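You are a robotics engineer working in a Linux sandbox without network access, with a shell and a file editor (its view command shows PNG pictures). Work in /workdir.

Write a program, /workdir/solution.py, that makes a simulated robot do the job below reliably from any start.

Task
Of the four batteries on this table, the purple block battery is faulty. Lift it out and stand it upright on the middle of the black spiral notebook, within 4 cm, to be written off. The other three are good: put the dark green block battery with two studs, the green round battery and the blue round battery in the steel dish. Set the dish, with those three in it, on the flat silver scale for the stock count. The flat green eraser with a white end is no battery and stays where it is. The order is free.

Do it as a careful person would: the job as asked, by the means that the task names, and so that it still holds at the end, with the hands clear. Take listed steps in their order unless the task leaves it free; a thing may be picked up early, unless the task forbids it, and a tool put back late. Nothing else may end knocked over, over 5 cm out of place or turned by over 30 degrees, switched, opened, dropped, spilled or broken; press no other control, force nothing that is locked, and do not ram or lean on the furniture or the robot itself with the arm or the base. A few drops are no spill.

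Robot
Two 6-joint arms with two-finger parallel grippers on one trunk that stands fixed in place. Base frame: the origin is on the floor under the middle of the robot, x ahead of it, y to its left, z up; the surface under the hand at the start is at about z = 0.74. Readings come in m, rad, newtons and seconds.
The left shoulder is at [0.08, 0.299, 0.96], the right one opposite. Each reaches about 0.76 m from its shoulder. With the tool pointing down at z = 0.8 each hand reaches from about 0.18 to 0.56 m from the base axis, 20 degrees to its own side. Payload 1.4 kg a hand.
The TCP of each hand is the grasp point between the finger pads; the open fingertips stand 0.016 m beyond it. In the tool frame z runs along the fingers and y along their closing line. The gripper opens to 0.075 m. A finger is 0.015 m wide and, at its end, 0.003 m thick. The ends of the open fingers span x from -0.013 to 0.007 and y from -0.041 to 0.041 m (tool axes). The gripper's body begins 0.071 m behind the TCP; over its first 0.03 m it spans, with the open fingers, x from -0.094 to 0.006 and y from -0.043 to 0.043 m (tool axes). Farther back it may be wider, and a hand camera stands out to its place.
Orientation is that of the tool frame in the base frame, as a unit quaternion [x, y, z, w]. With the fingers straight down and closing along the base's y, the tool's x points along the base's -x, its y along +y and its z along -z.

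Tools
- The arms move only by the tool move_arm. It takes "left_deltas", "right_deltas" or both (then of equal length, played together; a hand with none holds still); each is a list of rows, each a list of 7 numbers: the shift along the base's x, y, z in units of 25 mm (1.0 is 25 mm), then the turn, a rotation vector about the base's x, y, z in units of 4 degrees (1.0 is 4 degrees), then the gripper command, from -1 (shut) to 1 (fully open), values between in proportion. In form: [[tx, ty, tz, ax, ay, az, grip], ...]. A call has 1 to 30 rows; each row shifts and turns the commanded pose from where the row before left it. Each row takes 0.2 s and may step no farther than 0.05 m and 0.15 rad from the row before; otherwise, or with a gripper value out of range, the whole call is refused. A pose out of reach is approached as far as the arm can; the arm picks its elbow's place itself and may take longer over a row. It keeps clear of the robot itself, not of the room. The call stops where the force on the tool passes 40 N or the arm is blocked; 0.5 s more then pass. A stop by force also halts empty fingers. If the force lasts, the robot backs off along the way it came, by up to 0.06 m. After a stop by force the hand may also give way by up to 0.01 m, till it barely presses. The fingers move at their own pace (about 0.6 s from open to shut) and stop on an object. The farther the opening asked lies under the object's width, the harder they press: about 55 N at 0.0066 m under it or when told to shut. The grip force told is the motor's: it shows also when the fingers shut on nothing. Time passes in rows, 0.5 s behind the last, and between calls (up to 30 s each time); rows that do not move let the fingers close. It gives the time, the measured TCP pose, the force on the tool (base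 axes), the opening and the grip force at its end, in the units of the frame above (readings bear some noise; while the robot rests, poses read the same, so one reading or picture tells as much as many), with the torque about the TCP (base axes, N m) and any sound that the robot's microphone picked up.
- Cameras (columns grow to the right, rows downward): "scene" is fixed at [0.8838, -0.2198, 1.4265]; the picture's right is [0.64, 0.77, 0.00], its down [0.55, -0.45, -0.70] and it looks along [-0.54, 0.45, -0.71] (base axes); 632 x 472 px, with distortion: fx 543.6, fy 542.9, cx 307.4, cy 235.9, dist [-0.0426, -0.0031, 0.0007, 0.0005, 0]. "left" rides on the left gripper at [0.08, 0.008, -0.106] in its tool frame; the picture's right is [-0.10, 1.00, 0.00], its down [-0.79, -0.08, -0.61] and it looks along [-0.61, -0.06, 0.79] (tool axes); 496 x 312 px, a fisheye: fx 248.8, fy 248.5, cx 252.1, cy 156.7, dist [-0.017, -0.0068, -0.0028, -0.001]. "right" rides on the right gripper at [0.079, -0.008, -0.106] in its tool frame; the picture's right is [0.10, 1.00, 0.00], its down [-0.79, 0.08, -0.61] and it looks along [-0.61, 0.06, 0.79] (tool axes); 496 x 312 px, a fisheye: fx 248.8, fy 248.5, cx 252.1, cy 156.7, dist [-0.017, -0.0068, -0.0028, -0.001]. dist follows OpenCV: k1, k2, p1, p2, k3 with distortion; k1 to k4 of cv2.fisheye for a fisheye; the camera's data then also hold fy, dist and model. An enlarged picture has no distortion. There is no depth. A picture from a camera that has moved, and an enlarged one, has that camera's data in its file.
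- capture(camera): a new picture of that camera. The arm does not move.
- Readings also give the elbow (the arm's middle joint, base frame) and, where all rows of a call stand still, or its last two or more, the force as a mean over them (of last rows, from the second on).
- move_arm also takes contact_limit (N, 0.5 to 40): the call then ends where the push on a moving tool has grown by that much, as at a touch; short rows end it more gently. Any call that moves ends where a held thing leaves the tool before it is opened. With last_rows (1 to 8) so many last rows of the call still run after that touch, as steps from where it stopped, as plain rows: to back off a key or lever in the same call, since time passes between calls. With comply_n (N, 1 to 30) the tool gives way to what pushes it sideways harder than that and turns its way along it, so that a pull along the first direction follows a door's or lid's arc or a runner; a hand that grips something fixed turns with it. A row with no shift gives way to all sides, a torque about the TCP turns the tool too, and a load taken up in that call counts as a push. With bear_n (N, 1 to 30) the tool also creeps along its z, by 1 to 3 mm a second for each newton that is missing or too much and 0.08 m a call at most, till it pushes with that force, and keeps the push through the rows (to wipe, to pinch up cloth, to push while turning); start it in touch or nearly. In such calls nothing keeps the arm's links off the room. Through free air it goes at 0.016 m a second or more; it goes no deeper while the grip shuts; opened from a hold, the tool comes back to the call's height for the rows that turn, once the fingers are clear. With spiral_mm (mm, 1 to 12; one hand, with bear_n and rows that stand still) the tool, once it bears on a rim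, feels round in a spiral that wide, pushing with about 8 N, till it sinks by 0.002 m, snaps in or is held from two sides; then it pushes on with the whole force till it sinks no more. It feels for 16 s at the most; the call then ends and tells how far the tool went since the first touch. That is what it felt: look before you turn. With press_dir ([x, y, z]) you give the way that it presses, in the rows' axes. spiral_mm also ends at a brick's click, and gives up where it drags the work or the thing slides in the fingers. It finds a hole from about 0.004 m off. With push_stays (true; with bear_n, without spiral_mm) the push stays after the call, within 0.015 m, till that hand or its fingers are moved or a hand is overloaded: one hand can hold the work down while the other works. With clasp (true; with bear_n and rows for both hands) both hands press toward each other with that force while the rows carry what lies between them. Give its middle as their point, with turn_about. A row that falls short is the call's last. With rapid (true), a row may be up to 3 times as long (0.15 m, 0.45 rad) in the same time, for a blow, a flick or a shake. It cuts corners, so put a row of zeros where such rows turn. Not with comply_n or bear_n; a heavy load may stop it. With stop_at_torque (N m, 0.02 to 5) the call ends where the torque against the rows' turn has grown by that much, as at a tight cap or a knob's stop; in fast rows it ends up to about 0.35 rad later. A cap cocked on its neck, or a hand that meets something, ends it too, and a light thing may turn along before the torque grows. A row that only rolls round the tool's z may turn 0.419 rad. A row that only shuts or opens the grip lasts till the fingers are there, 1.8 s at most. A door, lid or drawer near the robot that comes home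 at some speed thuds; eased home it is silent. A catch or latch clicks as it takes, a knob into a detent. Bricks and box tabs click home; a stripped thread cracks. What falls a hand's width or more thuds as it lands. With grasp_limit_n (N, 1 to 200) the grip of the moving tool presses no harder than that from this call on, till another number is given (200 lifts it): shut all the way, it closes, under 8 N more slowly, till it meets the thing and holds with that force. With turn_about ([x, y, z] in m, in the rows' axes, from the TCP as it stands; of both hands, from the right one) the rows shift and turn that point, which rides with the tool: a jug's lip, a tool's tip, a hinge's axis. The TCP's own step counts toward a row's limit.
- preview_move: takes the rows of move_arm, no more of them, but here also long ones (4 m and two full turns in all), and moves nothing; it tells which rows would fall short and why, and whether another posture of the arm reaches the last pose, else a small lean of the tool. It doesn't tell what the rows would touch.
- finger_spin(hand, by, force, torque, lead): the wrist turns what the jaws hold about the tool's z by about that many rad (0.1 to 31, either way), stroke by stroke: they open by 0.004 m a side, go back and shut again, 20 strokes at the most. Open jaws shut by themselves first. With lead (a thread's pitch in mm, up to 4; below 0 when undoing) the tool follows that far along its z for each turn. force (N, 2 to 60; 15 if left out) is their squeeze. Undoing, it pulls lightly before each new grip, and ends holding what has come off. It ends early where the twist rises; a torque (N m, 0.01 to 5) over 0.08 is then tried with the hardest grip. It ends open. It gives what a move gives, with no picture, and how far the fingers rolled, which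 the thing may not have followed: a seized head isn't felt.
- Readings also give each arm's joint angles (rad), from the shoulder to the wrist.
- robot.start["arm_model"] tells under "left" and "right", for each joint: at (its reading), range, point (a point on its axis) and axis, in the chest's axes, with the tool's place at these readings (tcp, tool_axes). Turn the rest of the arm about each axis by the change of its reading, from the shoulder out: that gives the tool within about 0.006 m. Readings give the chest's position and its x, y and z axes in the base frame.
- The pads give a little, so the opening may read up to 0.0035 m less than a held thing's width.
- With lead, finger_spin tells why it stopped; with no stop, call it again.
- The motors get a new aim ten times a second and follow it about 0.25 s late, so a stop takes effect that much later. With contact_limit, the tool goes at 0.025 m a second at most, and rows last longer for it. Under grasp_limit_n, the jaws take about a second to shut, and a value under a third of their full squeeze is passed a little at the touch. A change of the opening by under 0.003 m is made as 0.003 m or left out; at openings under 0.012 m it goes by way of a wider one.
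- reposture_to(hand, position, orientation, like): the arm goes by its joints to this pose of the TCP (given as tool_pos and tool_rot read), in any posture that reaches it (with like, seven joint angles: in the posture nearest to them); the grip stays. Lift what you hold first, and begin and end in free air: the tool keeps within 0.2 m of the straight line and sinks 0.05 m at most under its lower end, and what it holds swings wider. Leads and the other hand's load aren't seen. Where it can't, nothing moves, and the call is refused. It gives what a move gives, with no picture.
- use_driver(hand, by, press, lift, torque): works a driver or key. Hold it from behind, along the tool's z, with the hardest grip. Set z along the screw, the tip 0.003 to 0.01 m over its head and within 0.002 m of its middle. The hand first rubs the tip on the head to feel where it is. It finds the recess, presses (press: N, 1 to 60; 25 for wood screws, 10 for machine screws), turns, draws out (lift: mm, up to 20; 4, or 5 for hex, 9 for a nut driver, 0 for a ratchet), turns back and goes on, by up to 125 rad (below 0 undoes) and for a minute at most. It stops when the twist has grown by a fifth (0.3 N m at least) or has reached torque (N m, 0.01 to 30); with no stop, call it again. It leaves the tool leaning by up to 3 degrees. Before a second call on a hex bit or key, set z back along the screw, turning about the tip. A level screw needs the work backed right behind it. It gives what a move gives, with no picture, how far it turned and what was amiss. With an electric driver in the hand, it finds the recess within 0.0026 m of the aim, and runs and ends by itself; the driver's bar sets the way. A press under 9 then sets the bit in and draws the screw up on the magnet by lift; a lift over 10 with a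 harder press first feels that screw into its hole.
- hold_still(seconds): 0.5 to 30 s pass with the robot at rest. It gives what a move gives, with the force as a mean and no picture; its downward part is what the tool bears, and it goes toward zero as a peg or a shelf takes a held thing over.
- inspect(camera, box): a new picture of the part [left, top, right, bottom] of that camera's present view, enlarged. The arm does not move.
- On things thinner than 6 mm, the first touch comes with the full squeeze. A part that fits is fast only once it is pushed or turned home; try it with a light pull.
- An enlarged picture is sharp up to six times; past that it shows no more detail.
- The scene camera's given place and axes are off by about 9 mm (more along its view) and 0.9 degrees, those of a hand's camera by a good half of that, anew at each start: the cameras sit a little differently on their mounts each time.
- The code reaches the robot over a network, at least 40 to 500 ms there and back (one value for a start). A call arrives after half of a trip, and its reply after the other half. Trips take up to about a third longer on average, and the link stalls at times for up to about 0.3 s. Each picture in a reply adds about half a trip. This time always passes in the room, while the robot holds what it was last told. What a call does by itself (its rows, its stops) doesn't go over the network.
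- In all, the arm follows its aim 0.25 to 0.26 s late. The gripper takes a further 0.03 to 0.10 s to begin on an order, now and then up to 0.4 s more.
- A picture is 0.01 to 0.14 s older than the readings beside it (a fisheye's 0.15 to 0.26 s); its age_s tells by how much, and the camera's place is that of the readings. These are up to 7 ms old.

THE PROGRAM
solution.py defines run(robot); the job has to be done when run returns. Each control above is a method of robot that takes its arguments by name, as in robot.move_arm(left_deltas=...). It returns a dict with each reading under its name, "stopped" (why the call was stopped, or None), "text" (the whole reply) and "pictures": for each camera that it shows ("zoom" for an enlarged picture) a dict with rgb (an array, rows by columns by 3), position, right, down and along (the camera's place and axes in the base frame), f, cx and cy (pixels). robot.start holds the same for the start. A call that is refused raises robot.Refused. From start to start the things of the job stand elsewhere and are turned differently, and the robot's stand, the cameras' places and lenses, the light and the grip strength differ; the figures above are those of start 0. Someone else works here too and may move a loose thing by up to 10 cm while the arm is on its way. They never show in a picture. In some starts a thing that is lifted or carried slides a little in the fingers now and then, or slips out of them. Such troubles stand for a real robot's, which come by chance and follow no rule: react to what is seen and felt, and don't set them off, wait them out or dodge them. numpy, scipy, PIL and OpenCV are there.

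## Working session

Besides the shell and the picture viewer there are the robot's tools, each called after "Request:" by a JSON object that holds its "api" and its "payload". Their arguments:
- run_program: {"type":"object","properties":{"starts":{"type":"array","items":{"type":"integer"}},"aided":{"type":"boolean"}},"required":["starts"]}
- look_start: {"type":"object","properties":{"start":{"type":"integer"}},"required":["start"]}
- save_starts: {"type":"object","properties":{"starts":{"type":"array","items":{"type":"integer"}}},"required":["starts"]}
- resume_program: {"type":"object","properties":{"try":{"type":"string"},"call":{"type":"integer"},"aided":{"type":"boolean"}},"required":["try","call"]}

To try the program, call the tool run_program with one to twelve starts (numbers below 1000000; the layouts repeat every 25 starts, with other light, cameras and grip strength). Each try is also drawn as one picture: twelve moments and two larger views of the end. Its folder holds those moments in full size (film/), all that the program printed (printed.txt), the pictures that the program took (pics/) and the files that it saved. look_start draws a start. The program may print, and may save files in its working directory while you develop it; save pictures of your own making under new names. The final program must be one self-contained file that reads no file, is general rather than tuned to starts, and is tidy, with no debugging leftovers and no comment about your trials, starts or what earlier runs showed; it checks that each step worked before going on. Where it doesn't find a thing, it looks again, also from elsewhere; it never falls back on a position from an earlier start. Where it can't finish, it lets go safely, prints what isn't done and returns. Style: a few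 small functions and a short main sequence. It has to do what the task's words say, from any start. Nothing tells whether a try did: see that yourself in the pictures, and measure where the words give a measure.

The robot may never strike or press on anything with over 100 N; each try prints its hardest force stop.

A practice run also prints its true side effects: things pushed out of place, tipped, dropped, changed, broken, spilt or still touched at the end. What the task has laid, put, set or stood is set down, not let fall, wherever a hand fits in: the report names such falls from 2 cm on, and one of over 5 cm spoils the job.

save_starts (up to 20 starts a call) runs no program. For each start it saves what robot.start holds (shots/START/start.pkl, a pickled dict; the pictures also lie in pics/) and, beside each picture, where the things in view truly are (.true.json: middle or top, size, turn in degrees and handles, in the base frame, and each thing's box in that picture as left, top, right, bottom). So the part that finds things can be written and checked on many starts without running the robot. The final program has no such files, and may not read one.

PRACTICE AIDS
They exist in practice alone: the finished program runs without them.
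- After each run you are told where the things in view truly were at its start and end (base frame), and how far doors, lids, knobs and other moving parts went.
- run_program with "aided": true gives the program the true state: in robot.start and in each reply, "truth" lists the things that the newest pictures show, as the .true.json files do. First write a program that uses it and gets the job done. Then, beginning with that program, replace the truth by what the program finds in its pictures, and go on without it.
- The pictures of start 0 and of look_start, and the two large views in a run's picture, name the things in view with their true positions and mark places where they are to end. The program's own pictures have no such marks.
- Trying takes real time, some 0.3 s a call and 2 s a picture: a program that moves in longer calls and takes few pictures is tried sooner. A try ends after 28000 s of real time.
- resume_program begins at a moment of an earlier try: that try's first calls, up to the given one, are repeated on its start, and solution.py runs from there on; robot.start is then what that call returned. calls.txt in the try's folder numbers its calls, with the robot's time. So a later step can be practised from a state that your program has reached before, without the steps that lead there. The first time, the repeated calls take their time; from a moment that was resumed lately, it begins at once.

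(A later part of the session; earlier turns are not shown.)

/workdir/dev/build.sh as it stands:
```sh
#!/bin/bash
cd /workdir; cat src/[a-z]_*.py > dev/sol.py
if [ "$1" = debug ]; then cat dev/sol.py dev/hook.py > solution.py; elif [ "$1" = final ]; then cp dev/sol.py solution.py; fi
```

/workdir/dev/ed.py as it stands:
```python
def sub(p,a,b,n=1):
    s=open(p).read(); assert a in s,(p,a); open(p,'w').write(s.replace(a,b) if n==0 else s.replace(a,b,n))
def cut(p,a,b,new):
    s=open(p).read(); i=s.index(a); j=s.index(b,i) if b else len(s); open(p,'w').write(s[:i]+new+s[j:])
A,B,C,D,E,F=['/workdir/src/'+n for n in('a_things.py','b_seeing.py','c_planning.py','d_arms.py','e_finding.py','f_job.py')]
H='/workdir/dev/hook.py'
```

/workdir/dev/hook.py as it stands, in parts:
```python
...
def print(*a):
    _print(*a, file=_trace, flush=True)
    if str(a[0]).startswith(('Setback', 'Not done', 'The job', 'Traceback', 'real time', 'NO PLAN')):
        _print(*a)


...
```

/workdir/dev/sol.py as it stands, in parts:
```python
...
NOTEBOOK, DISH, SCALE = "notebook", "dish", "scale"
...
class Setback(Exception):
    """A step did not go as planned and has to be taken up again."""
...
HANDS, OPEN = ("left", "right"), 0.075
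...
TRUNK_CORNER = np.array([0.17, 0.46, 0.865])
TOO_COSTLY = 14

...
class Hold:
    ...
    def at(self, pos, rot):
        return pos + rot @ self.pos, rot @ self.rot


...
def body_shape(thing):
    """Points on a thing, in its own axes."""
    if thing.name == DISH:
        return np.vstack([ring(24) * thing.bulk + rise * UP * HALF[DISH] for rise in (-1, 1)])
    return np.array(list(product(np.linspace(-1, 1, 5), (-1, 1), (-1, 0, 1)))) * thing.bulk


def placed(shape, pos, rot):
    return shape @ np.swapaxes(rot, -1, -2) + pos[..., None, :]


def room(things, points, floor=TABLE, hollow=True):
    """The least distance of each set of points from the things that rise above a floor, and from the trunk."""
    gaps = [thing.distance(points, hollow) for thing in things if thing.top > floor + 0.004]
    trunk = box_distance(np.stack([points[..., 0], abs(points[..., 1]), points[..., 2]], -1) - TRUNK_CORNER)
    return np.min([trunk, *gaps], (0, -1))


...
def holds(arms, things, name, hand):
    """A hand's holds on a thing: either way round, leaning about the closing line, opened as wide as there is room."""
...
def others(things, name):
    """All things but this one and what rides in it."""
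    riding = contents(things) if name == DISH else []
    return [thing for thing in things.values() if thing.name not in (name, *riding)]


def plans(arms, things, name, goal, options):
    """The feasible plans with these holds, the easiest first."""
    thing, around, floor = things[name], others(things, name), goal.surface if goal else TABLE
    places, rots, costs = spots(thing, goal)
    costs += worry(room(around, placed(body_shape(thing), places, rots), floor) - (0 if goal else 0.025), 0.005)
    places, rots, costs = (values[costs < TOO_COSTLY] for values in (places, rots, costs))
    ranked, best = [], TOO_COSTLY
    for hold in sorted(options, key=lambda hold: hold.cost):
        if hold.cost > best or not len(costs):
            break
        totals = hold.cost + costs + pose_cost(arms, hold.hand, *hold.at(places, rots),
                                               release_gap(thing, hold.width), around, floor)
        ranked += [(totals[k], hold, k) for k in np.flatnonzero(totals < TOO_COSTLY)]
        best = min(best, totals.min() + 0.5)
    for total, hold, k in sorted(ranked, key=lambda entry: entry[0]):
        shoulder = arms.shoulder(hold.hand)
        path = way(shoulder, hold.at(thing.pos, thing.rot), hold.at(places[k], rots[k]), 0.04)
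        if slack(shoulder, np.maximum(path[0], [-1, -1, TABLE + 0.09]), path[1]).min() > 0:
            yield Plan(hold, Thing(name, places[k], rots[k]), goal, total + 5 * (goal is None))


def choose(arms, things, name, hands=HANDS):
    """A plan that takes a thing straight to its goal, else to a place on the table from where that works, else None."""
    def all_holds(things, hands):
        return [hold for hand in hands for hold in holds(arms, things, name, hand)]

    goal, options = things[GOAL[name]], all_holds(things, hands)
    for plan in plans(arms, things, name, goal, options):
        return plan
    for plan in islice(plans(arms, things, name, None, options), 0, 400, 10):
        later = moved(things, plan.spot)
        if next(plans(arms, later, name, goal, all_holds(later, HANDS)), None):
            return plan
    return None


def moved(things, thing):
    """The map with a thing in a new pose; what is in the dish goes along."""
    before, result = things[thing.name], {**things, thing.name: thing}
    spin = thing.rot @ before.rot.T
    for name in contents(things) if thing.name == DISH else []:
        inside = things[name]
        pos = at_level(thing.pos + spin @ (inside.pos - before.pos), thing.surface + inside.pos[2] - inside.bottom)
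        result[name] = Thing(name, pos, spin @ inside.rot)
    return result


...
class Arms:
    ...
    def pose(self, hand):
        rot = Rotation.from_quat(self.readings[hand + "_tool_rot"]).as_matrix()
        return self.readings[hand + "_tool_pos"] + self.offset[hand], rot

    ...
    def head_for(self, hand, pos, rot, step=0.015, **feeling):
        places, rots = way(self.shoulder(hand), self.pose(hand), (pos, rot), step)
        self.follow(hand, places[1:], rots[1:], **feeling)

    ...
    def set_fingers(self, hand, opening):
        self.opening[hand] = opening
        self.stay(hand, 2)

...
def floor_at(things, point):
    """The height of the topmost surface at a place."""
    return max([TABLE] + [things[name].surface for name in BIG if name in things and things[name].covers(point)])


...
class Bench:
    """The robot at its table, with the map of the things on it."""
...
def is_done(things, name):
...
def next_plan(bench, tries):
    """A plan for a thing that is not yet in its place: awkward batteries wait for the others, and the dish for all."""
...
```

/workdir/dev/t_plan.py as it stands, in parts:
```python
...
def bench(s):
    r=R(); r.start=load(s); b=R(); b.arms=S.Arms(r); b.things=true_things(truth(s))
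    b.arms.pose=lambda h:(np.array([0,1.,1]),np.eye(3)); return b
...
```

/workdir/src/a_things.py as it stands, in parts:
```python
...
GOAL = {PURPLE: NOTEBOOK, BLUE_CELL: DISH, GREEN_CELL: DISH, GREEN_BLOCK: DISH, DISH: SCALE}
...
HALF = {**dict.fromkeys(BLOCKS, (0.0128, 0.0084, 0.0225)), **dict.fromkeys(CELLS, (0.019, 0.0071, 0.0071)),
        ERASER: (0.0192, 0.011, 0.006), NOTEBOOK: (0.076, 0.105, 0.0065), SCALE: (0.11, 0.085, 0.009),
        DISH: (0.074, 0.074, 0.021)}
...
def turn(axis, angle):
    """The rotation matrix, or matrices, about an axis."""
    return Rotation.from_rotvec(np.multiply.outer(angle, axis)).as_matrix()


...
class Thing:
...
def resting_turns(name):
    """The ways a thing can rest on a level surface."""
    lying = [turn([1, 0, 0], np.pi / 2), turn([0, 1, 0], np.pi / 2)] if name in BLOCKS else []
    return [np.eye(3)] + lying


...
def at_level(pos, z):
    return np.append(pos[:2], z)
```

```bash
cd /workdir/dev; cat > /tmp/e.py <<'E'
import sys; sys.path.insert(0,'/workdir/dev')
from ed import *
cut(C,'def choose','def moved','''def choose(arms, things, name, hands=HANDS):
    """A plan that takes a thing straight to its goal or, if that is awkward, to a better place on the table; else None."""
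    def all_holds(things, hands):
        return [hold for hand in hands for hold in holds(arms, things, name, hand)]

    goal, options = things[GOAL[name]], all_holds(things, hands)
    best = next(plans(arms, things, name, goal, options), None)
    for relay in islice(plans(arms, things, name, None, options), 0, 800, 13):
        if best and best.cost < max(AWKWARD, relay.cost + 2):
            break
        later = moved(things, relay.spot)
        for onward in islice(plans(arms, later, name, goal, all_holds(later, HANDS)), 1):
            cost = max(relay.cost, onward.cost) + 2
            best = best if best and best.cost < cost else relay._replace(cost=cost)
    return best


''')
sub(C,'total + 5 * (goal is None))','total)')
sub(C,'TOO_COSTLY = 14','AWKWARD, TOO_COSTLY = 7, 14')
E
python3 /tmp/e.py; bash build.sh debug; for s in 1 4 6 12 19 24; do python3 t_plan.py $s $((s+1)); done
cat > t_lying.py <<'E'
from t_plan import *
rng=np.random.default_rng(int(sys.argv[1]))
for s in range(int(sys.argv[1]),25,2):
  for rep in range(2):
    b=bench(s); th=b.things; a,nb=th[S.PURPLE].pos,th[S.NOTEBOOK].pos
    while True:
        u=rng.choice([0,.5,1]); p=a+(nb-a)*u+rng.normal(size=3)*.025; rest=S.resting_turns(S.PURPLE)[rng.choice([1,1,2])]
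        rot=S.turn(S.UP,rng.uniform(0,6.3))@rest; fl=S.floor_at(th,p); t=S.Thing(S.PURPLE,S.at_level(p,fl+abs(rot[2])@S.HALF[S.PURPLE]),rot)
        if S.room(S.others(th,S.PURPLE),S.placed(S.body_shape(t),t.pos,t.rot),fl)>.003 and p[0]>.21: break
    th[S.PURPLE]=t; G=S.GOAL; t0=time.time()
    tries={n:0 if n==S.PURPLE else 99 for n in G}; line=''
    for k in range(4):
        plan=S.next_plan(b,tries)
        if not plan: break
        hold,spot,goal,cost=plan; t1=b.things[S.PURPLE]; pos,r=hold.at(t1.pos,t1.rot); p2,r2=hold.at(spot.pos,spot.rot)
        line+=f' | {hold.hand[0]}{"" if goal else " RELAY"} {np.degrees(np.arccos(min(1,-r[2,2]))):.0f}°->{np.degrees(np.arccos(min(1,-r2[2,2]))):.0f}° w{hold.width*1e3:.0f} c{cost:.1f}'
        b.things=S.moved(b.things,spot)
    print(s,u,t.pos,t.rot[:,2].round(1),line,'' if S.is_done(b.things,S.PURPLE) else 'FAIL','%.0fs'%(time.time()-t0),flush=True)
E
(python3 t_lying.py 0 > /tmp/l0.txt &  python3 t_lying.py 1 > /tmp/l1.txt; wait); cat /tmp/l0.txt /tmp/l1.txt
```

```text
 1 |pb l 0° w17+32 rm48/202 c0.1 |br l 35° w14+32 rm16/13 c4.4 |gr l 35° w14+32 rm36/13 c4.1 |gb r 35° w17+32 rm24/7 c7.0 |d r 18° w3+32 rm12/282 c1.1 11s
 4 |pb l 12° w17+32 rm35/133 c0.2 |gr r 24° w14+32 rm47/18 c1.7 |br r RELAY 15° w14+22 rm11/41 c4.4 |br r 24° w14+32 rm37/17 c2.4 |gb r 24° w17+32 rm11/4 c7.5 |d r 14° w3+22 rm11/239 c1.4 11s
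 6 |pb l 0° w17+32 rm28/167 c0.1 |br r RELAY 15° w14+32 rm20/21 c4.7 |br l 24° w14+32 rm42/17 c2.7 |gr l 24° w14+32 rm64/16 c3.3 |gb l 35° w17+32 rm21/4 c6.9 |d r 14° w3+32 rm12/184 c1.9 5s
12 |pb l 0° w17+32 rm39/147 c0.0 |gb l 45° w17+32 rm44/26 c7.3 |d l RELAY 18° w3+32 rm21/34 c5.5 |br r 24° w14+32 rm15/8 c7.0 |gr l 35° w14+32 rm20/5 c7.0 |d r 18° w3+32 rm24/287 c0.5 50s
19 |pb l 0° w17+32 rm16/132 c0.3 |gr r 24° w14+32 rm13/18 c3.0 |br l RELAY 0° w14+32 rm7/27 c5.0 |br r 24° w14+32 rm23/17 c3.0 |gb l 35° w26+32 rm21/10 c6.0 |d r 18° w3+22 rm12/143 c1.6 4s
24 |pb l 0° w17+32 rm59/182 c0.1 |gb r 35° w17+32 rm30/38 c2.9 |gr l RELAY 0° w14+32 rm11/23 c7.5 |gr r 24° w14+32 rm55/5 c5.5 |br r RELAY 15° w14+32 rm36/99 c8.2 |br r 24° w14+32 rm92/5 c6.2 |d r 14° w3+22 rm6/244 c2.5 25s
0 1.0 [0.497 0.497 0.761] [-0.9 -0.4  0. ]  | l 45°->45° w26 c7.8  2s
0 0.5 [0.514 0.391 0.766] [ 0.9 -0.4  0. ]  | l RELAY 12°->12° w17 c9.5 | l 45°->45° w17 c7.5  8s
2 1.0 [0.429 0.294 0.761] [0.5 0.9 0. ]  | l RELAY 15°->15° w26 c9.9 | l 45°->45° w26 c7.9  12s
2 0.5 [0.441 0.112 0.748] [-0.7  0.7  0. ]  | l 45°->45° w26 c8.5  4s
4 1.0 [0.495 0.098 0.761] [-0.8  0.6  0. ]  | l 45°->45° w26 c7.9  5s
4 1.0 [0.509 0.117 0.766] [-1.  -0.2  0. ]  | l 45°->45° w17 c7.3  5s
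6 0.5 [0.421 0.199 0.748] [0.8 0.6 0. ]  | l RELAY 24°->24° w26 c9.8 | l 45°->45° w26 c7.8  10s
6 1.0 [0.484 0.357 0.761] [0.6 0.8 0. ]  | l RELAY 0°->0° w26 c9.8 | l 45°->45° w26 c7.8  10s
8 0.0 [0.291 0.295 0.753] [ 0.5 -0.9  0. ]  | l RELAY 0°->0° w17 c9.3 | l 45°->45° w17 c7.3  10s
8 0.5 [0.291 0.353 0.753] [-0.5  0.9  0. ]  | l 45°->45° w17 c7.5  6s
10 1.0 [0.446 0.242 0.766] [0.8 0.6 0. ]  | l RELAY 24°->24° w17 c9.3 | l 45°->45° w17 c7.3  12s
10 1.0 [0.456 0.214 0.766] [-0.9  0.5  0. ]  | l 45°->45° w17 c7.3  4s
12 0.0 [0.336 0.087 0.753] [-0.1 -1.   0. ]  | r RELAY 12°->12° w17 c9.3 | l 45°->45° w17 c7.3  14s
12 1.0 [0.502 0.255 0.766] [ 1.  -0.1  0. ]  | l RELAY 12°->12° w17 c9.3 | l 45°->45° w17 c7.3  12s
14 1.0 [0.582 0.273 0.766] [ 0.5 -0.9  0. ]  | l RELAY 24°->24° w17 c9.4 | l 45°->45° w17 c7.4  10s
14 0.0 [0.261 0.076 0.748] [1.  0.1 0. ]  | r RELAY 15°->15° w26 c9.9 | l 45°->45° w26 c7.9  8s
16 0.0 [ 0.279 -0.093  0.748] [-1.  -0.1  0. ]  | l RELAY 0°->0° w26 c9.8 | l 45°->45° w26 c7.8  8s
16 0.0 [ 0.286 -0.097  0.748] [ 0.4 -0.9  0. ]  | l RELAY 12°->12° w26 c10.2 | l 45°->45° w26 c8.2  12s
18 0.5 [0.387 0.195 0.748] [1.  0.1 0. ]  | l RELAY 12°->12° w26 c10.7 | l 45°->45° w26 c8.7  12s
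18 0.0 [ 0.286 -0.023  0.748] [-0.5  0.9  0. ]  | l 45°->45° w26 c8.7  6s
20 1.0 [0.439 0.24  0.761] [0.5 0.9 0. ]  | l RELAY 15°->15° w26 c9.8 | l 45°->45° w26 c7.8  13s
20 0.5 [0.391 0.217 0.766] [-0.9 -0.3  0. ]  | l 45°->45° w17 c7.5  4s
22 0.0 [ 0.419 -0.173  0.748] [-0.5 -0.9  0. ]  | r RELAY 35°->35° w26 c10.0 | l 45°->45° w26 c8.0  12s
22 1.0 [0.569 0.073 0.761] [ 0.1 -1.   0. ]  | l RELAY 15°->15° w26 c10.0 | l 45°->45° w26 c8.0  12s
24 0.0 [ 0.43  -0.005  0.748] [-1.   0.3  0. ]  | l 45°->45° w26 c7.8  6s
24 0.5 [0.45  0.101 0.753] [-0.7  0.7  0. ]  | l 45°->45° w17 c7.3  5s
1 0.5 [0.451 0.177 0.748] [0.9 0.4 0. ]  | l RELAY 0°->0° w26 c9.8 | l 45°->45° w26 c7.8  11s
1 1.0 [0.46  0.332 0.761] [ 0.2 -1.   0. ]  | l RELAY 12°->12° w26 c9.8 | l 45°->45° w26 c7.8  14s
3 1.0 [0.405 0.095 0.766] [-0.3  0.9  0. ]  | l 45°->45° w17 c7.3  6s
3 0.0 [ 0.274 -0.152  0.748] [1.  0.1 0. ]  | l RELAY 12°->12° w48 c9.8 | l 45°->45° w26 c7.8  7s
5 0.0 [0.286 0.303 0.753] [ 1.  -0.2  0. ]  | l RELAY 0°->0° w17 c10.1 | l 45°->45° w17 c8.1  8s
5 0.0 [0.289 0.26  0.753] [ 1.  -0.2  0. ]  | l RELAY 0°->0° w17 c9.4 | l 45°->45° w17 c7.4  7s
7 0.5 [0.39  0.274 0.748] [-0.7  0.8  0. ]  | l 45°->45° w26 c9.1  5s
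7 1.0 [0.424 0.415 0.766] [0.9 0.4 0. ]  | l RELAY 12°->12° w17 c9.3 | l 45°->45° w17 c7.3  11s
9 0.5 [ 0.366 -0.021  0.748] [-0.8 -0.5  0. ]  | l 45°->45° w26 c7.8  6s
9 0.5 [ 0.399 -0.003  0.748] [-0.9 -0.4  0. ]  | l RELAY 24°->24° w26 c9.8 | l 45°->45° w26 c7.8  10s
11 0.0 [ 0.247 -0.152  0.753] [0.4 0.9 0. ]  | l 45°->45° w17 c7.3  2s
11 0.5 [0.317 0.008 0.748] [0.2 1.  0. ]  | l 45°->45° w26 c8.7  6s
13 1.0 [0.35  0.48  0.761] [-0.2 -1.   0. ]  | l 45°->45° w26 c7.8  3s
13 1.0 [0.393 0.467 0.761] [-0.5  0.8  0. ]  | l 45°->45° w26 c8.2  6s
15 1.0 [0.394 0.201 0.761] [-0.6 -0.8  0. ]  | l 45°->45° w26 c7.8  7s
15 0.0 [ 0.302 -0.017  0.748] [-0.9 -0.5  0. ]  | l RELAY 12°->12° w26 c9.8 | l 45°->45° w26 c7.8  10s
17 0.0 [ 0.379 -0.092  0.748] [0.9 0.4 0. ]  | r RELAY 24°->24° w26 c9.8 | l 45°->45° w26 c7.8  8s
17 0.0 [ 0.384 -0.07   0.753] [-0.1  1.   0. ]  | l 45°->45° w17 c7.4  6s
19 0.5 [0.254 0.158 0.748] [-1.   0.1  0. ]  | l RELAY 15°->15° w26 c10.1 | l 45°->45° w26 c8.1  9s
19 0.0 [ 0.279 -0.018  0.748] [ 1. -0.  0.]  | l RELAY 0°->0° w26 c9.8 | l 45°->45° w26 c7.8  8s
21 1.0 [0.384 0.184 0.761] [0.3 1.  0. ]  | l 45°->45° w26 c8.7  7s
21 0.0 [ 0.371 -0.072  0.748] [0.3 1.  0. ]  | l 45°->45° w26 c7.8  5s
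23 0.5 [0.37  0.121 0.748] [0.9 0.4 0. ]  | l RELAY 15°->15° w26 c9.8 | l 45°->45° w26 c7.8  13s
23 1.0 [0.496 0.247 0.761] [-1.  -0.3  0. ]  | l 45°->45° w26 c7.8  4s
```

```bash
cd /workdir/dev; cat >> hook.py <<'E'


_carry = Bench.carry


def _sabotage(self, spot):
    name, hold = self.held
    _carry(self, spot)
    if name in SABOTAGE:
        SABOTAGE.remove(name)
        pos, rot = self.arms.pose(hold.hand)
        if name != DISH:
            self.arms.head_for(hold.hand, pos, rot @ turn([0, 1, 0], -0.6 if pos[0] * 1e4 % 2 < 1 else 0.5))
        self.arms.set_fingers(hold.hand, 0.05)
        self.arms.set_fingers(hold.hand, 0)
        raise Setback('sabotage ' + name)


Bench.carry = _sabotage
E
cat > build.sh <<'E'
#!/bin/bash
cd /workdir; cat src/[a-z]_*.py > dev/sol.py
if [ "$1" = debug ]; then cat dev/sol.py dev/hook.py > solution.py; echo "SABOTAGE = [$2]" >> solution.py; elif [ "$1" = final ]; then cp dev/sol.py solution.py; fi
E
bash build.sh debug; cd /tmp; python3 -c "
import sys; sys.path.insert(0,'/workdir'); import solution"; python3 -m pyflakes /workdir/dev/sol.py 2>&1 | head
```

```text
python3.13: No module named pyflakes
```

Request:
{"api": "run_program", "payload": {"starts": [1,4,6,9,12,14,16,17,19,22,24,15], "aided": true}}

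```text
start 1: the program ran to its end; ended at 408 s after 201 calls; force stops 0; side effects: none; picture: runs/010_start1/film.png
truly, at the start (base frame, m): purple nine volt battery middle [0.388, 0.021, 0.764], turned 147.0 degrees; notebook middle [0.473, 0.317, 0.746], turned -80.0 degrees; green nine volt battery middle [0.367, -0.172, 0.764], turned 111.0 degrees; steel parts dish middle [0.585, -0.007, 0.761], turned 108.0 degrees; aa battery middle [0.446, 0.087, 0.747], turned -53.0 degrees; aa battery middle [0.407, -0.131, 0.747], turned 82.0 degrees; bench scale pan top [0.605, -0.21, 0.758], turned -90.0 degrees; eraser middle [0.407, -0.23, 0.746], turned -90.0 degrees; bench scale tare button middle [0.501, -0.265, 0.759], slid to -0.0 (shut 0.0, open 0.002); bench scale middle [0.587, -0.21, 0.749], turned -90.0 degrees
truly, at the end (base frame, m): purple nine volt battery middle [0.477, 0.314, 0.777], turned 88.0 degrees; notebook middle [0.473, 0.317, 0.746], turned -80.0 degrees; green nine volt battery middle [0.605, -0.197, 0.796], turned 151.0 degrees; steel parts dish middle [0.6, -0.208, 0.779], turned 99.0 degrees; aa battery middle [0.615, -0.175, 0.779], turned -22.0 degrees; aa battery middle [0.599, -0.215, 0.779], turned -18.0 degrees; bench scale pan top [0.605, -0.21, 0.758], turned -90.0 degrees
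truly, parts that move: bench scale tare button slides from 0 (shut) to 2 (open) mm: -0 at the start, -0 to -0 on the way, -0 at the end; far swivel chair seat turns from 0 (shut) to 360 (open) degrees: 0 at the start, 0 to 0 on the way, 0 at the end
The job is done.
real time 332 s, cpu 35 s

start 4: the program ran to its end; ended at 355 s after 241 calls; force stops 0; side effects: none; picture: runs/010_start4/film.png
truly, at the start (base frame, m): purple nine volt battery middle [0.376, -0.001, 0.764], turned 118.0 degrees; notebook middle [0.514, 0.121, 0.746], turned -170.0 degrees; green nine volt battery middle [0.31, -0.32, 0.764], turned 48.0 degrees; steel parts dish middle [0.595, -0.121, 0.761], turned 105.0 degrees; aa battery middle [0.407, -0.051, 0.747], turned -165.0 degrees; aa battery middle [0.3, -0.267, 0.747], turned 175.0 degrees; bench scale pan top [0.548, -0.334, 0.758], turned -90.0 degrees; eraser middle [0.35, -0.354, 0.746], turned -90.0 degrees; bench scale tare button middle [0.444, -0.389, 0.759], slid to -0.0 (shut 0.0, open 0.002); bench scale middle [0.53, -0.334, 0.749], turned -90.0 degrees
truly, at the end (base frame, m): purple nine volt battery middle [0.517, 0.122, 0.777], turned 167.0 degrees; notebook middle [0.514, 0.121, 0.746], turned -170.0 degrees; green nine volt battery middle [0.563, -0.341, 0.796], turned 93.0 degrees; steel parts dish middle [0.552, -0.341, 0.779], turned 57.0 degrees; aa battery middle [0.563, -0.307, 0.779], turned 158.0 degrees; aa battery middle [0.54, -0.346, 0.779], turned 127.0 degrees; bench scale pan top [0.548, -0.334, 0.758], turned -90.0 degrees; eraser middle [0.35, -0.354, 0.746], turned -90.0 degrees
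truly, parts that move: bench scale tare button slides from 0 (shut) to 2 (open) mm: -0 at the start, -0 to -0 on the way, -0 at the end
Setback: the green round battery is 3 cm from where it was expected
The job is done.
real time 333 s, cpu 34 s

start 6: the program ran to its end; ended at 395 s after 239 calls; force stops 0; side effects: none; picture: runs/010_start6/film.png
truly, at the start (base frame, m): purple nine volt battery middle [0.428, 0.082, 0.764], turned 165.0 degrees; notebook middle [0.446, 0.323, 0.746], turned 66.0 degrees; green nine volt battery middle [0.253, 0.038, 0.764], turned -126.0 degrees; steel parts dish middle [0.581, 0.059, 0.761], turned 123.0 degrees; aa battery middle [0.388, 0.154, 0.747], turned 145.0 degrees; aa battery middle [0.248, -0.095, 0.747], turned 159.0 degrees; bench scale pan top [0.498, -0.156, 0.758], turned -90.0 degrees; eraser middle [0.3, -0.176, 0.746], turned -90.0 degrees; bench scale tare button middle [0.394, -0.211, 0.759], slid to -0.0 (shut 0.0, open 0.002); bench scale middle [0.48, -0.156, 0.749], turned -90.0 degrees
truly, at the end (base frame, m): purple nine volt battery middle [0.454, 0.324, 0.777], turned -88.0 degrees; notebook middle [0.446, 0.323, 0.746], turned 66.0 degrees; green nine volt battery middle [0.496, -0.158, 0.796], turned -87.0 degrees; steel parts dish middle [0.491, -0.137, 0.779], turned 85.0 degrees; aa battery middle [0.521, -0.098, 0.779], turned 140.0 degrees; aa battery middle [0.5, -0.119, 0.779], turned -80.0 degrees; bench scale pan top [0.498, -0.156, 0.758], turned -90.0 degrees
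truly, parts that move: bench scale tare button slides from 0 (shut) to 2 (open) mm: -0 at the start, -0 to -0 on the way, -0 at the end; far swivel chair seat turns from 0 (shut) to 360 (open) degrees: 0 at the start, 0 to 0 on the way, 0 at the end
The job is done.
real time 356 s, cpu 35 s

start 9: the program ran to its end; ended at 315 s after 217 calls; force stops 0; side effects: none; picture: runs/010_start9/film.png
truly, at the start (base frame, m): purple nine volt battery middle [0.332, -0.128, 0.764], turned -150.0 degrees; notebook middle [0.461, 0.121, 0.746], turned 104.0 degrees; green nine volt battery middle [0.38, -0.296, 0.764], turned -27.0 degrees; steel parts dish middle [0.538, -0.108, 0.761], turned -23.0 degrees; aa battery middle [0.306, -0.073, 0.747], turned 157.0 degrees; aa battery middle [0.281, -0.246, 0.747], turned -54.0 degrees; bench scale pan top [0.548, -0.361, 0.758], turned -90.0 degrees; eraser middle [0.35, -0.381, 0.746], turned -90.0 degrees; bench scale tare button middle [0.444, -0.416, 0.759], slid to -0.0 (shut 0.0, open 0.002); bench scale middle [0.53, -0.361, 0.749], turned -90.0 degrees
truly, at the end (base frame, m): purple nine volt battery middle [0.462, 0.121, 0.777], turned -123.0 degrees; notebook middle [0.461, 0.121, 0.746], turned 104.0 degrees; green nine volt battery middle [0.553, -0.401, 0.796], turned 11.0 degrees; steel parts dish middle [0.549, -0.38, 0.779], turned -78.0 degrees; aa battery middle [0.571, -0.363, 0.779], turned 131.0 degrees; aa battery middle [0.537, -0.374, 0.779], turned -107.0 degrees; bench scale pan top [0.548, -0.361, 0.758], turned -90.0 degrees; eraser middle [0.35, -0.381, 0.746], turned -90.0 degrees
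truly, parts that move: bench scale tare button slides from 0 (shut) to 2 (open) mm: -0 at the start, -0 to -0 on the way, -0 at the end
Setback: the purple block battery is 3 cm from where it was expected
The job is done.
real time 304 s, cpu 30 s

start 12: the program ran to its end; ended at 453 s after 258 calls; force stops 1, the hardest at 40 N; side effects: none; picture: runs/010_start12/film.png
truly, at the start (base frame, m): purple nine volt battery middle [0.368, 0.071, 0.764], turned 126.0 degrees; notebook middle [0.46, 0.262, 0.746], turned 64.0 degrees; green nine volt battery middle [0.384, -0.099, 0.764], turned -74.0 degrees; steel parts dish middle [0.659, 0.029, 0.761], turned -26.0 degrees; aa battery middle [0.445, 0.058, 0.747], turned -90.0 degrees; aa battery middle [0.326, -0.173, 0.747], turned -164.0 degrees; bench scale pan top [0.598, -0.246, 0.758], turned -90.0 degrees; eraser middle [0.4, -0.266, 0.746], turned -90.0 degrees; bench scale tare button middle [0.494, -0.301, 0.759], slid to -0.0 (shut 0.0, open 0.002); bench scale middle [0.58, -0.246, 0.749], turned -90.0 degrees
truly, at the end (base frame, m): purple nine volt battery middle [0.465, 0.27, 0.777], turned 89.0 degrees; notebook middle [0.46, 0.262, 0.746], turned 64.0 degrees; green nine volt battery middle [0.607, -0.242, 0.796], turned -33.0 degrees; steel parts dish middle [0.604, -0.252, 0.779], turned -27.0 degrees; aa battery middle [0.615, -0.286, 0.779], turned -166.0 degrees; aa battery middle [0.569, -0.254, 0.779], turned 106.0 degrees; bench scale pan top [0.598, -0.246, 0.758], turned -90.0 degrees
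truly, parts that move: bench scale tare button slides from 0 (shut) to 2 (open) mm: -0 at the start, -0 to -0 on the way, -0 at the end; far swivel chair seat turns from 0 (shut) to 360 (open) degrees: 0 at the start, 0 to 0 on the way, 0 at the end
NO PLAN blue round battery
NO PLAN green round battery
Setback: the left arm was stopped in row 2 (left hand): the force on the tool passed its limit at 40 N (the readings are from after the stop); the commanded pose is now the measured one
NO PLAN blue round battery
NO PLAN green round battery
Setback: the blue round battery has not come down on the dish's floor
The job is done.
real time 440 s, cpu 101 s

start 14: the program ran to its end; ended at 367 s after 249 calls; force stops 0; side effects: none; picture: runs/010_start14/film.png
truly, at the start (base frame, m): purple nine volt battery middle [0.296, 0.063, 0.764], turned 49.0 degrees; notebook middle [0.576, 0.247, 0.746], turned -31.0 degrees; green nine volt battery middle [0.352, -0.02, 0.764], turned 41.0 degrees; steel parts dish middle [0.546, 0.013, 0.761], turned -2.0 degrees; aa battery middle [0.405, 0.058, 0.747], turned 107.0 degrees; aa battery middle [0.367, -0.092, 0.747], turned -48.0 degrees; bench scale pan top [0.548, -0.177, 0.758], turned -90.0 degrees; eraser middle [0.35, -0.197, 0.746], turned -90.0 degrees; bench scale tare button middle [0.444, -0.232, 0.759], slid to -0.0 (shut 0.0, open 0.002); bench scale middle [0.53, -0.177, 0.749], turned -90.0 degrees
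truly, at the end (base frame, m): purple nine volt battery middle [0.582, 0.245, 0.777], turned 106.0 degrees; notebook middle [0.576, 0.247, 0.746], turned -31.0 degrees; green nine volt battery middle [0.562, -0.189, 0.796], turned 19.0 degrees; steel parts dish middle [0.554, -0.183, 0.779], turned -41.0 degrees; aa battery middle [0.54, -0.193, 0.779], turned 98.0 degrees; aa battery middle [0.578, -0.148, 0.779], turned -39.0 degrees; bench scale pan top [0.548, -0.177, 0.758], turned -90.0 degrees
truly, parts that move: bench scale tare button slides from 0 (shut) to 2 (open) mm: -0 at the start, -0 to -0 on the way, -0 at the end; far swivel chair seat turns from 0 (shut) to 360 (open) degrees: 0 at the start, 0 to 0 on the way, 0 at the end
Setback: the fingers do not get down round the dish
The job is done.
real time 335 s, cpu 32 s

start 16: the program ran to its end; ended at 279 s after 196 calls; force stops 0; side effects: none; picture: runs/010_start16/film.png
truly, at the start (base frame, m): purple nine volt battery middle [0.269, -0.078, 0.764], turned -7.0 degrees; notebook middle [0.389, 0.17, 0.746], turned 147.0 degrees; green nine volt battery middle [0.238, -0.17, 0.764], turned 58.0 degrees; steel parts dish middle [0.401, -0.066, 0.761], turned -75.0 degrees; aa battery middle [0.224, 0.037, 0.747], turned -37.0 degrees; aa battery middle [0.258, -0.239, 0.747], turned 107.0 degrees; bench scale pan top [0.415, -0.26, 0.758], turned -90.0 degrees; bench scale tare button middle [0.311, -0.315, 0.759], slid to -0.0 (shut 0.0, open 0.002); bench scale middle [0.397, -0.26, 0.749], turned -90.0 degrees; eraser middle [0.217, -0.28, 0.746], turned -90.0 degrees
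truly, at the end (base frame, m): purple nine volt battery middle [0.375, 0.165, 0.777], turned -13.0 degrees; notebook middle [0.389, 0.17, 0.746], turned 147.0 degrees; green nine volt battery middle [0.418, -0.237, 0.796], turned -30.0 degrees; steel parts dish middle [0.408, -0.237, 0.779], turned -128.0 degrees; aa battery middle [0.433, -0.208, 0.779], turned 145.0 degrees; aa battery middle [0.397, -0.255, 0.779], turned -34.0 degrees; bench scale pan top [0.415, -0.26, 0.758], turned -90.0 degrees; eraser middle [0.217, -0.28, 0.746], turned -90.0 degrees; bench scale tare button middle [0.311, -0.315, 0.759], slid to -0.0 (shut 0.0, open 0.002)
truly, parts that move: bench scale tare button slides from 0 (shut) to 2 (open) mm: -0 at the start, -0 to -0 on the way, -0 at the end
The job is done.
real time 260 s, cpu 23 s

start 17: the program ran to its end; ended at 331 s after 229 calls; force stops 0; side effects: none; picture: runs/010_start17/film.png
truly, at the start (base frame, m): purple nine volt battery middle [0.362, -0.076, 0.764], turned 1.0 degrees; notebook middle [0.428, 0.223, 0.746], turned -43.0 degrees; green nine volt battery middle [0.256, -0.124, 0.764], turned -155.0 degrees; steel parts dish middle [0.578, -0.09, 0.761], turned -156.0 degrees; aa battery middle [0.357, 0.002, 0.747], turned -131.0 degrees; aa battery middle [0.223, -0.227, 0.747], turned -32.0 degrees; bench scale pan top [0.498, -0.289, 0.758], turned -90.0 degrees; eraser middle [0.3, -0.309, 0.746], turned -90.0 degrees; bench scale tare button middle [0.394, -0.344, 0.759], slid to -0.0 (shut 0.0, open 0.002); bench scale middle [0.48, -0.289, 0.749], turned -90.0 degrees
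truly, at the end (base frame, m): purple nine volt battery middle [0.426, 0.221, 0.777], turned -18.0 degrees; notebook middle [0.428, 0.223, 0.746], turned -43.0 degrees; green nine volt battery middle [0.538, -0.299, 0.796], turned 126.0 degrees; steel parts dish middle [0.499, -0.286, 0.779], turned -161.0 degrees; aa battery middle [0.493, -0.273, 0.779], turned -150.0 degrees; aa battery middle [0.516, -0.301, 0.779], turned 126.0 degrees; bench scale pan top [0.498, -0.289, 0.758], turned -90.0 degrees; eraser middle [0.3, -0.309, 0.746], turned -90.0 degrees; bench scale tare button middle [0.394, -0.344, 0.759], slid to -0.0 (shut 0.0, open 0.002)
truly, parts that move: bench scale tare button slides from 0 (shut) to 2 (open) mm: -0 at the start, -0 to -0 on the way, -0 at the end
Setback: the green round battery is 3 cm from where it was expected
The job is done.
real time 328 s, cpu 38 s

start 19: the program ran to its end; ended at 373 s after 238 calls; force stops 0; side effects: none; picture: runs/010_start19/film.png
truly, at the start (base frame, m): purple nine volt battery middle [0.269, 0.004, 0.764], turned 131.0 degrees; notebook middle [0.352, 0.318, 0.746], turned 133.0 degrees; green nine volt battery middle [0.287, -0.1, 0.764], turned 135.0 degrees; steel parts dish middle [0.553, -0.01, 0.761], turned -110.0 degrees; aa battery middle [0.255, 0.064, 0.747], turned -59.0 degrees; aa battery middle [0.23, -0.104, 0.747], turned 111.0 degrees; bench scale pan top [0.461, -0.21, 0.758], turned -90.0 degrees; eraser middle [0.263, -0.23, 0.746], turned -90.0 degrees; bench scale tare button middle [0.357, -0.265, 0.759], slid to -0.0 (shut 0.0, open 0.002); bench scale middle [0.443, -0.21, 0.749], turned -90.0 degrees
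truly, at the end (base frame, m): purple nine volt battery middle [0.352, 0.317, 0.777], turned -105.0 degrees; notebook middle [0.352, 0.318, 0.746], turned 133.0 degrees; green nine volt battery middle [0.471, -0.207, 0.796], turned -165.0 degrees; steel parts dish middle [0.456, -0.205, 0.779], turned -163.0 degrees; aa battery middle [0.462, -0.192, 0.779], turned -168.0 degrees; aa battery middle [0.44, -0.218, 0.779], turned -23.0 degrees; bench scale pan top [0.461, -0.21, 0.758], turned -90.0 degrees
truly, parts that move: bench scale tare button slides from 0 (shut) to 2 (open) mm: -0 at the start, -0 to -0 on the way, -0 at the end; far swivel chair seat turns from 0 (shut) to 360 (open) degrees: 0 at the start, 0 to 0 on the way, 0 at the end
The job is done.
real time 337 s, cpu 27 s

start 22: the program ran to its end; ended at 325 s after 196 calls; force stops 0; side effects: none; picture: runs/010_start22/film.png
truly, at the start (base frame, m): purple nine volt battery middle [0.388, -0.181, 0.764], turned -112.0 degrees; notebook middle [0.561, 0.082, 0.746], turned -159.0 degrees; green nine volt battery middle [0.364, -0.238, 0.764], turned 161.0 degrees; steel parts dish middle [0.535, -0.192, 0.761], turned 26.0 degrees; aa battery middle [0.274, -0.147, 0.747], turned -99.0 degrees; aa battery middle [0.379, -0.339, 0.747], turned 36.0 degrees; bench scale pan top [0.548, -0.398, 0.758], turned -90.0 degrees; eraser middle [0.35, -0.418, 0.746], turned -90.0 degrees; bench scale tare button middle [0.444, -0.453, 0.759], slid to -0.0 (shut 0.0, open 0.002); bench scale middle [0.53, -0.398, 0.749], turned -90.0 degrees
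truly, at the end (base frame, m): purple nine volt battery middle [0.573, 0.07, 0.777], turned -123.0 degrees; notebook middle [0.561, 0.082, 0.746], turned -159.0 degrees; green nine volt battery middle [0.55, -0.406, 0.796], turned 84.0 degrees; steel parts dish middle [0.549, -0.402, 0.779], turned -31.0 degrees; aa battery middle [0.593, -0.387, 0.779], turned 109.0 degrees; aa battery middle [0.533, -0.39, 0.779], turned -102.0 degrees; bench scale pan top [0.548, -0.398, 0.758], turned -90.0 degrees; eraser middle [0.35, -0.418, 0.746], turned -90.0 degrees; bench scale tare button middle [0.444, -0.453, 0.759], slid to -0.0 (shut 0.0, open 0.002)
truly, parts that move: bench scale tare button slides from 0 (shut) to 2 (open) mm: -0 at the start, -0 to -0 on the way, -0 at the end; far swivel chair seat turns from 0 (shut) to 360 (open) degrees: 0 at the start, 0 to 0 on the way, 0 at the end
The job is done.
real time 283 s, cpu 25 s

start 24: the program ran to its end; ended at 425 s after 231 calls; force stops 0; side effects: none; picture: runs/010_start24/film.png
truly, at the start (base frame, m): purple nine volt battery middle [0.403, 0.002, 0.764], turned 58.0 degrees; notebook middle [0.498, 0.275, 0.746], turned 89.0 degrees; green nine volt battery middle [0.383, -0.2, 0.764], turned -5.0 degrees; steel parts dish middle [0.569, -0.037, 0.761], turned 9.0 degrees; aa battery middle [0.278, -0.032, 0.747], turned -9.0 degrees; aa battery middle [0.297, -0.16, 0.747], turned 145.0 degrees; bench scale pan top [0.548, -0.29, 0.758], turned -90.0 degrees; eraser middle [0.35, -0.31, 0.746], turned -90.0 degrees; bench scale tare button middle [0.444, -0.345, 0.759], slid to -0.0 (shut 0.0, open 0.002); bench scale middle [0.53, -0.29, 0.749], turned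 -90.0 degrees
truly, at the end (base frame, m): purple nine volt battery middle [0.504, 0.278, 0.777], turned 91.0 degrees; notebook middle [0.498, 0.275, 0.746], turned 89.0 degrees; green nine volt battery middle [0.579, -0.281, 0.796], turned 8.0 degrees; steel parts dish middle [0.552, -0.28, 0.779], turned 1.0 degrees; aa battery middle [0.557, -0.323, 0.779], turned -171.0 degrees; aa battery middle [0.54, -0.268, 0.779], turned -133.0 degrees; bench scale pan top [0.548, -0.29, 0.758], turned -90.0 degrees; eraser middle [0.35, -0.31, 0.746], turned -90.0 degrees
truly, parts that move: bench scale tare button slides from 0 (shut) to 2 (open) mm: -0 at the start, -0 to -0 on the way, -0 at the end
The job is done.
real time 365 s, cpu 37 s

start 15: the program ran to its end; ended at 284 s after 199 calls; force stops 0; side effects: none; picture: runs/010_start15/film.png
truly, at the start (base frame, m): purple nine volt battery middle [0.283, -0.022, 0.764], turned 60.0 degrees; notebook middle [0.372, 0.21, 0.746], turned 87.0 degrees; green nine volt battery middle [0.254, -0.148, 0.764], turned 147.0 degrees; steel parts dish middle [0.5, -0.02, 0.761], turned 93.0 degrees; aa battery middle [0.283, 0.047, 0.747], turned -115.0 degrees; aa battery middle [0.23, -0.088, 0.747], turned 14.0 degrees; bench scale pan top [0.498, -0.254, 0.758], turned -90.0 degrees; eraser middle [0.3, -0.274, 0.746], turned -90.0 degrees; bench scale tare button middle [0.394, -0.309, 0.759], slid to -0.0 (shut 0.0, open 0.002); bench scale middle [0.48, -0.254, 0.749], turned -90.0 degrees
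truly, at the end (base frame, m): purple nine volt battery middle [0.374, 0.208, 0.777], turned -123.0 degrees; notebook middle [0.372, 0.21, 0.746], turned 87.0 degrees; green nine volt battery middle [0.498, -0.225, 0.796], turned 79.0 degrees; steel parts dish middle [0.495, -0.236, 0.779], turned 72.0 degrees; aa battery middle [0.516, -0.207, 0.779], turned -37.0 degrees; aa battery middle [0.483, -0.255, 0.779], turned 120.0 degrees; bench scale pan top [0.498, -0.254, 0.758], turned -90.0 degrees; eraser middle [0.3, -0.274, 0.746], turned -90.0 degrees
truly, parts that move: bench scale tare button slides from 0 (shut) to 2 (open) mm: -0 at the start, -0 to -0 on the way, -0 at the end
The job is done.
real time 263 s, cpu 21 s
```

```bash
cd /workdir/runs; grep -n -B22 -A12 "Setback: the left arm" 010_start12/trace.txt | grep -v inspect | cut -c1-220; grep -n -B14 -A3 "Setback: the blue" 010_start12/trace.txt | grep -v inspect | cut -c1-320
```

```text
113-  #53 l n=1 d=[ 1.  -1.8  0.3] g=0.30 -> t=112.0 [0.3809, -0.11, 0.8104] F[2.2, -1.5, -0.5] gap 0.0490  
114-  #54 l n=8 d=[  1.2  -1.5 -36.1] g=0.30 12-> t=114.2 [0.3846, -0.1152, 0.7876] F[0.8, -0.1, 2.5] gap 0.0490  
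115-  #55 l n=3 d=[ -2.5   3.7 -13.3] g=0.30 12-> t=115.3 [0.3819, -0.1106, 0.7733] F[-0.8, 0.9, 1.9] gap 0.0490  
116-  #56 l n=2 d=[0. 0. 0.] g=-1.00 -> t=116.5 [0.3817, -0.1106, 0.7724] F[0.2, -1.2, 2.5] gap 0.0162  
117-GRIPPED green block battery err [-0.0004  0.0009 -0.0019]
118-  #57 l n=2 d=[ 0. -0. 25.] g=-1.00 -> t=117.7 [0.377, -0.1046, 0.7807] F[-1.0, 0.9, -2.5] gap 0.0162  
119-  #58 l n=3 d=[ 4.7 -6.  30. ] g=-1.00 -> t=118.8 [0.3818, -0.1105, 0.8084] F[1.2, -1.5, -3.8] gap 0.0162  
120-  #59 l n=2 d=[-0.1 -0.1 24.9] g=-1.00 -> t=119.8 [0.3833, -0.1128, 0.8334] F[0.8, -0.2, -3.6] gap 0.0162  
121-  #60 l n=19 d=[256.5 138.6  18.9] g=-1.00 -> t=124.2 [0.6393, 0.0213, 0.8689] F[3.9, -2.1, 1.0] gap 0.0162  
122-  #61 l n=1 d=[0.5 4.5 0. ] g=-1.00 -> t=124.9 [0.6403, 0.0265, 0.8672] F[-10.9, 5.0, -0.5] gap 0.0162  
123-  #62 capture {'camera': 'left'}
124-      TRUE purple [0.465, 0.27, 0.777] t0; notebook [0.46, 0.262, 0.746] t0; green [0.637, 0.032, 0.859] t0; steel [0.659, 0.029, 0.761] t0; aa [0.445, 0.058, 0.747] t0; aa [0.326, -0.173, 0.747] t0; bench [0.58, -0.
125-AIM dish [0.6599 0.0473 0.761 ] yaw 0 m 0.52 was [0.6561 0.0373 0.761 ] -> green block battery [0.6435 0.0568 0.7765] yaw 154 m 1.00
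126-  #63 l n=6 d=[  3.4   9.2 -14.9] g=-1.00 -> t=127.1 [0.6439, 0.0346, 0.8538] F[0.3, -1.3, 1.5] gap 0.0162  
127-  #64 l n=1 d=[-0.2  1.1  0. ] g=-1.00 -> t=127.8 [0.643, 0.0361, 0.8484] F[3.4, -2.0, 0.6] gap 0.0162  
128-  #65 l n=10 d=[  0.7  -0.4 -48.1] g=-1.00 12-> t=130.4 [0.6463, 0.0365, 0.8106] F[0.4, -1.0, 1.8] gap 0.0162  
129-  #66 l n=3 d=[ -2.6  -0.8 -10.3] g=-1.00 12-> t=131.8 [0.6437, 0.0354, 0.7985] F[-6.4, 3.9, 2.2] gap 0.0161  
130-  #67 l n=12 d=[0. 0. 0.] g=-1.00 B-> t=134.7 [0.6511, 0.0332, 0.7864] F[-2.3, 1.2, 4.5] gap 0.0161  
131-  #68 l n=12 d=[0. 0. 0.] g=-1.00 B-> t=137.7 [0.656, 0.031, 0.7864] F[-6.8, 3.9, 6.0] gap 0.0161  
132-SET DOWN miss -0.0019 xy [ 0.0123 -0.0047 -0.0019]
133-  #69 l n=2 d=[0. 0. 0.] g=-0.07 -> t=139.5 [0.6576, 0.0306, 0.7892] F[0.2, 0.0, -0.5] gap 0.0350  OUT OF REACH
134-  #70 l n=2 d=[ 0.  0. 25.] g=-0.07 -> t=140.4 [0.6542, 0.0318, 0.7785] F[-5.6, 2.3, 0.7] gap 0.0350 stopped in row 2 (left hand): the force on the tool passed its limit at 40 N (the readings are from after the stop)
135:Setback: the left arm was stopped in row 2 (left hand): the force on the tool passed its limit at 40 N (the readings are from after the stop); the commanded pose is now the measured one
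136-  #71 l n=2 d=[ 0. -0. 25.] g=-0.07 -> t=141.5 [0.6516, 0.0343, 0.7915] F[1.0, -0.8, -1.5] gap 0.0350  
137-  #72 l n=3 d=[ 2.6 -2.5 30. ] g=-0.07 -> t=142.7 [0.6538, 0.0315, 0.8198] F[7.9, -3.0, -1.6] gap 0.0350  
138-  #73 l n=2 d=[ 0.4  0.3 27.2] g=-0.07 -> t=143.6 [0.6539, 0.0313, 0.8467] F[6.2, -3.1, -2.9] gap 0.0350  
139-  #74 l n=19 d=[-221.1  531.1   17.1] g=-0.07 -> t=148.0 [0.4381, 0.563, 0.8757] F[6.6, 4.3, -1.0] gap 0.0350  
140-  #75 l n=18 d=[-393.6   -3.2   76.3] g=-0.07 -> t=152.2 [0.0446, 0.5593, 0.9538] F[-0.3, 2.5, 0.5] gap 0.0350  
141-  #76 capture {'camera': 'scene'}
142-      TRUE purple [0.465, 0.27, 0.777] t0; notebook [0.46, 0.262, 0.746] t0; green [0.658, 0.037, 0.778] t0; steel [0.659, 0.029, 0.761] t0; aa [0.445, 0.058, 0.747] t0; aa [0.326, -0.173, 0.747] t0
339-  #184 r n=18 d=[125.5 -14.5   0.4] g=-1.00 -> t=335.2 [0.4529, -0.185, 0.8272] F[-1.9, 0.9, -1.2] gap 0.0132  
340-  #185 r n=18 d=[132.4 -58.3  57.3] g=-1.00 -> t=339.3 [0.5861, -0.241, 0.885] F[-3.6, 0.9, 0.3] gap 0.0132  
341-  #186 r n=1 d=[-2.5 -2.2  0. ] g=-1.00 -> t=340.1 [0.5817, -0.2439, 0.8723] F[10.4, -0.7, -0.5] gap 0.0132  
342-  #187 capture {'camera': 'right'}
343-      TRUE purple [0.465, 0.27, 0.777] t0; notebook [0.46, 0.262, 0.746] t0; green [0.602, -0.243, 0.796] t0; steel [0.604, -0.252, 0.779] t0; aa [0.615, -0.286, 0.779] t39; aa [0.583, -0.244, 0.862] t5; bench [0.58, -0.246, 0.749] t0; eraser [0.4, -0.266, 0.746] t0
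344-AIM dish [ 0.5945 -0.2511  0.779 ] yaw 0 m 0.63 was [ 0.6043 -0.2454  0.779 ] -> blue round battery [ 0.5684 -0.2441  0.7791] yaw -103 m 1.00
345-  #188 r n=6 d=[-7.8 -5.   3.2] g=-1.00 -> t=342.3 [0.5752, -0.2491, 0.8762] F[8.0, 0.3, -0.7] gap 0.0132  
346-  #189 r n=1 d=[-1.3  0.2  0. ] g=-1.00 -> t=343.1 [0.5731, -0.2483, 0.876] F[5.2, -0.2, 0.9] gap 0.0132  
347-  #190 r n=15 d=[  0.8  -0.6 -72.7] g=-1.00 12-> t=346.6 [0.5808, -0.2473, 0.829] F[0.4, -0.4, 4.1] gap 0.0131  
348-  #191 r n=6 d=[ -6.9  -1.6 -25.7] g=-1.00 12-> t=348.3 [0.5808, -0.2456, 0.83] F[1.7, -0.3, 0.3] gap 0.0132 stopped in row 6 (right hand): limit 
349-  #192 r n=6 d=[ -6.9  -3.3 -26.7] g=-1.00 12-> t=350.1 [0.5814, -0.2445, 0.8306] F[1.7, 0.9, -0.9] gap 0.0132 stopped in row 6 (right hand): limit 
350-  #193 r n=6 d=[ -7.5  -4.4 -27.3] g=-1.00 12-> t=351.9 [0.5812, -0.2446, 0.8277] F[-1.3, -0.6, 6.1] gap 0.0131  
351-  #194 r n=12 d=[0. 0. 0.] g=-1.00 B-> t=354.9 [0.5816, -0.2444, 0.8279] F[3.3, -1.1, 6.9] gap 0.0131  
352-SET DOWN miss 0.0366 xy [0.0077 0.0045 0.0366]
353:Setback: the blue round battery has not come down on the dish's floor
354-  #195 r n=2 d=[ 0.  0. 25.] g=-1.00 -> t=355.9 [0.5743, -0.2495, 0.83] F[-12.9, 0.8, 0.2] gap 0.0132  
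355-  #196 r n=3 d=[ 7.3  5.1 30. ] g=-1.00 -> t=357.1 [0.5768, -0.2478, 0.8427] F[-3.5, 0.6, -2.6] gap 0.0131  
356-  #197 r n=2 d=[ 4.8  3.4 29.2] g=-1.00 -> t=358.3 [0.5826, -0.2443, 0.8721] F[1.2, 0.2, -1.6] gap 0.0131  
```

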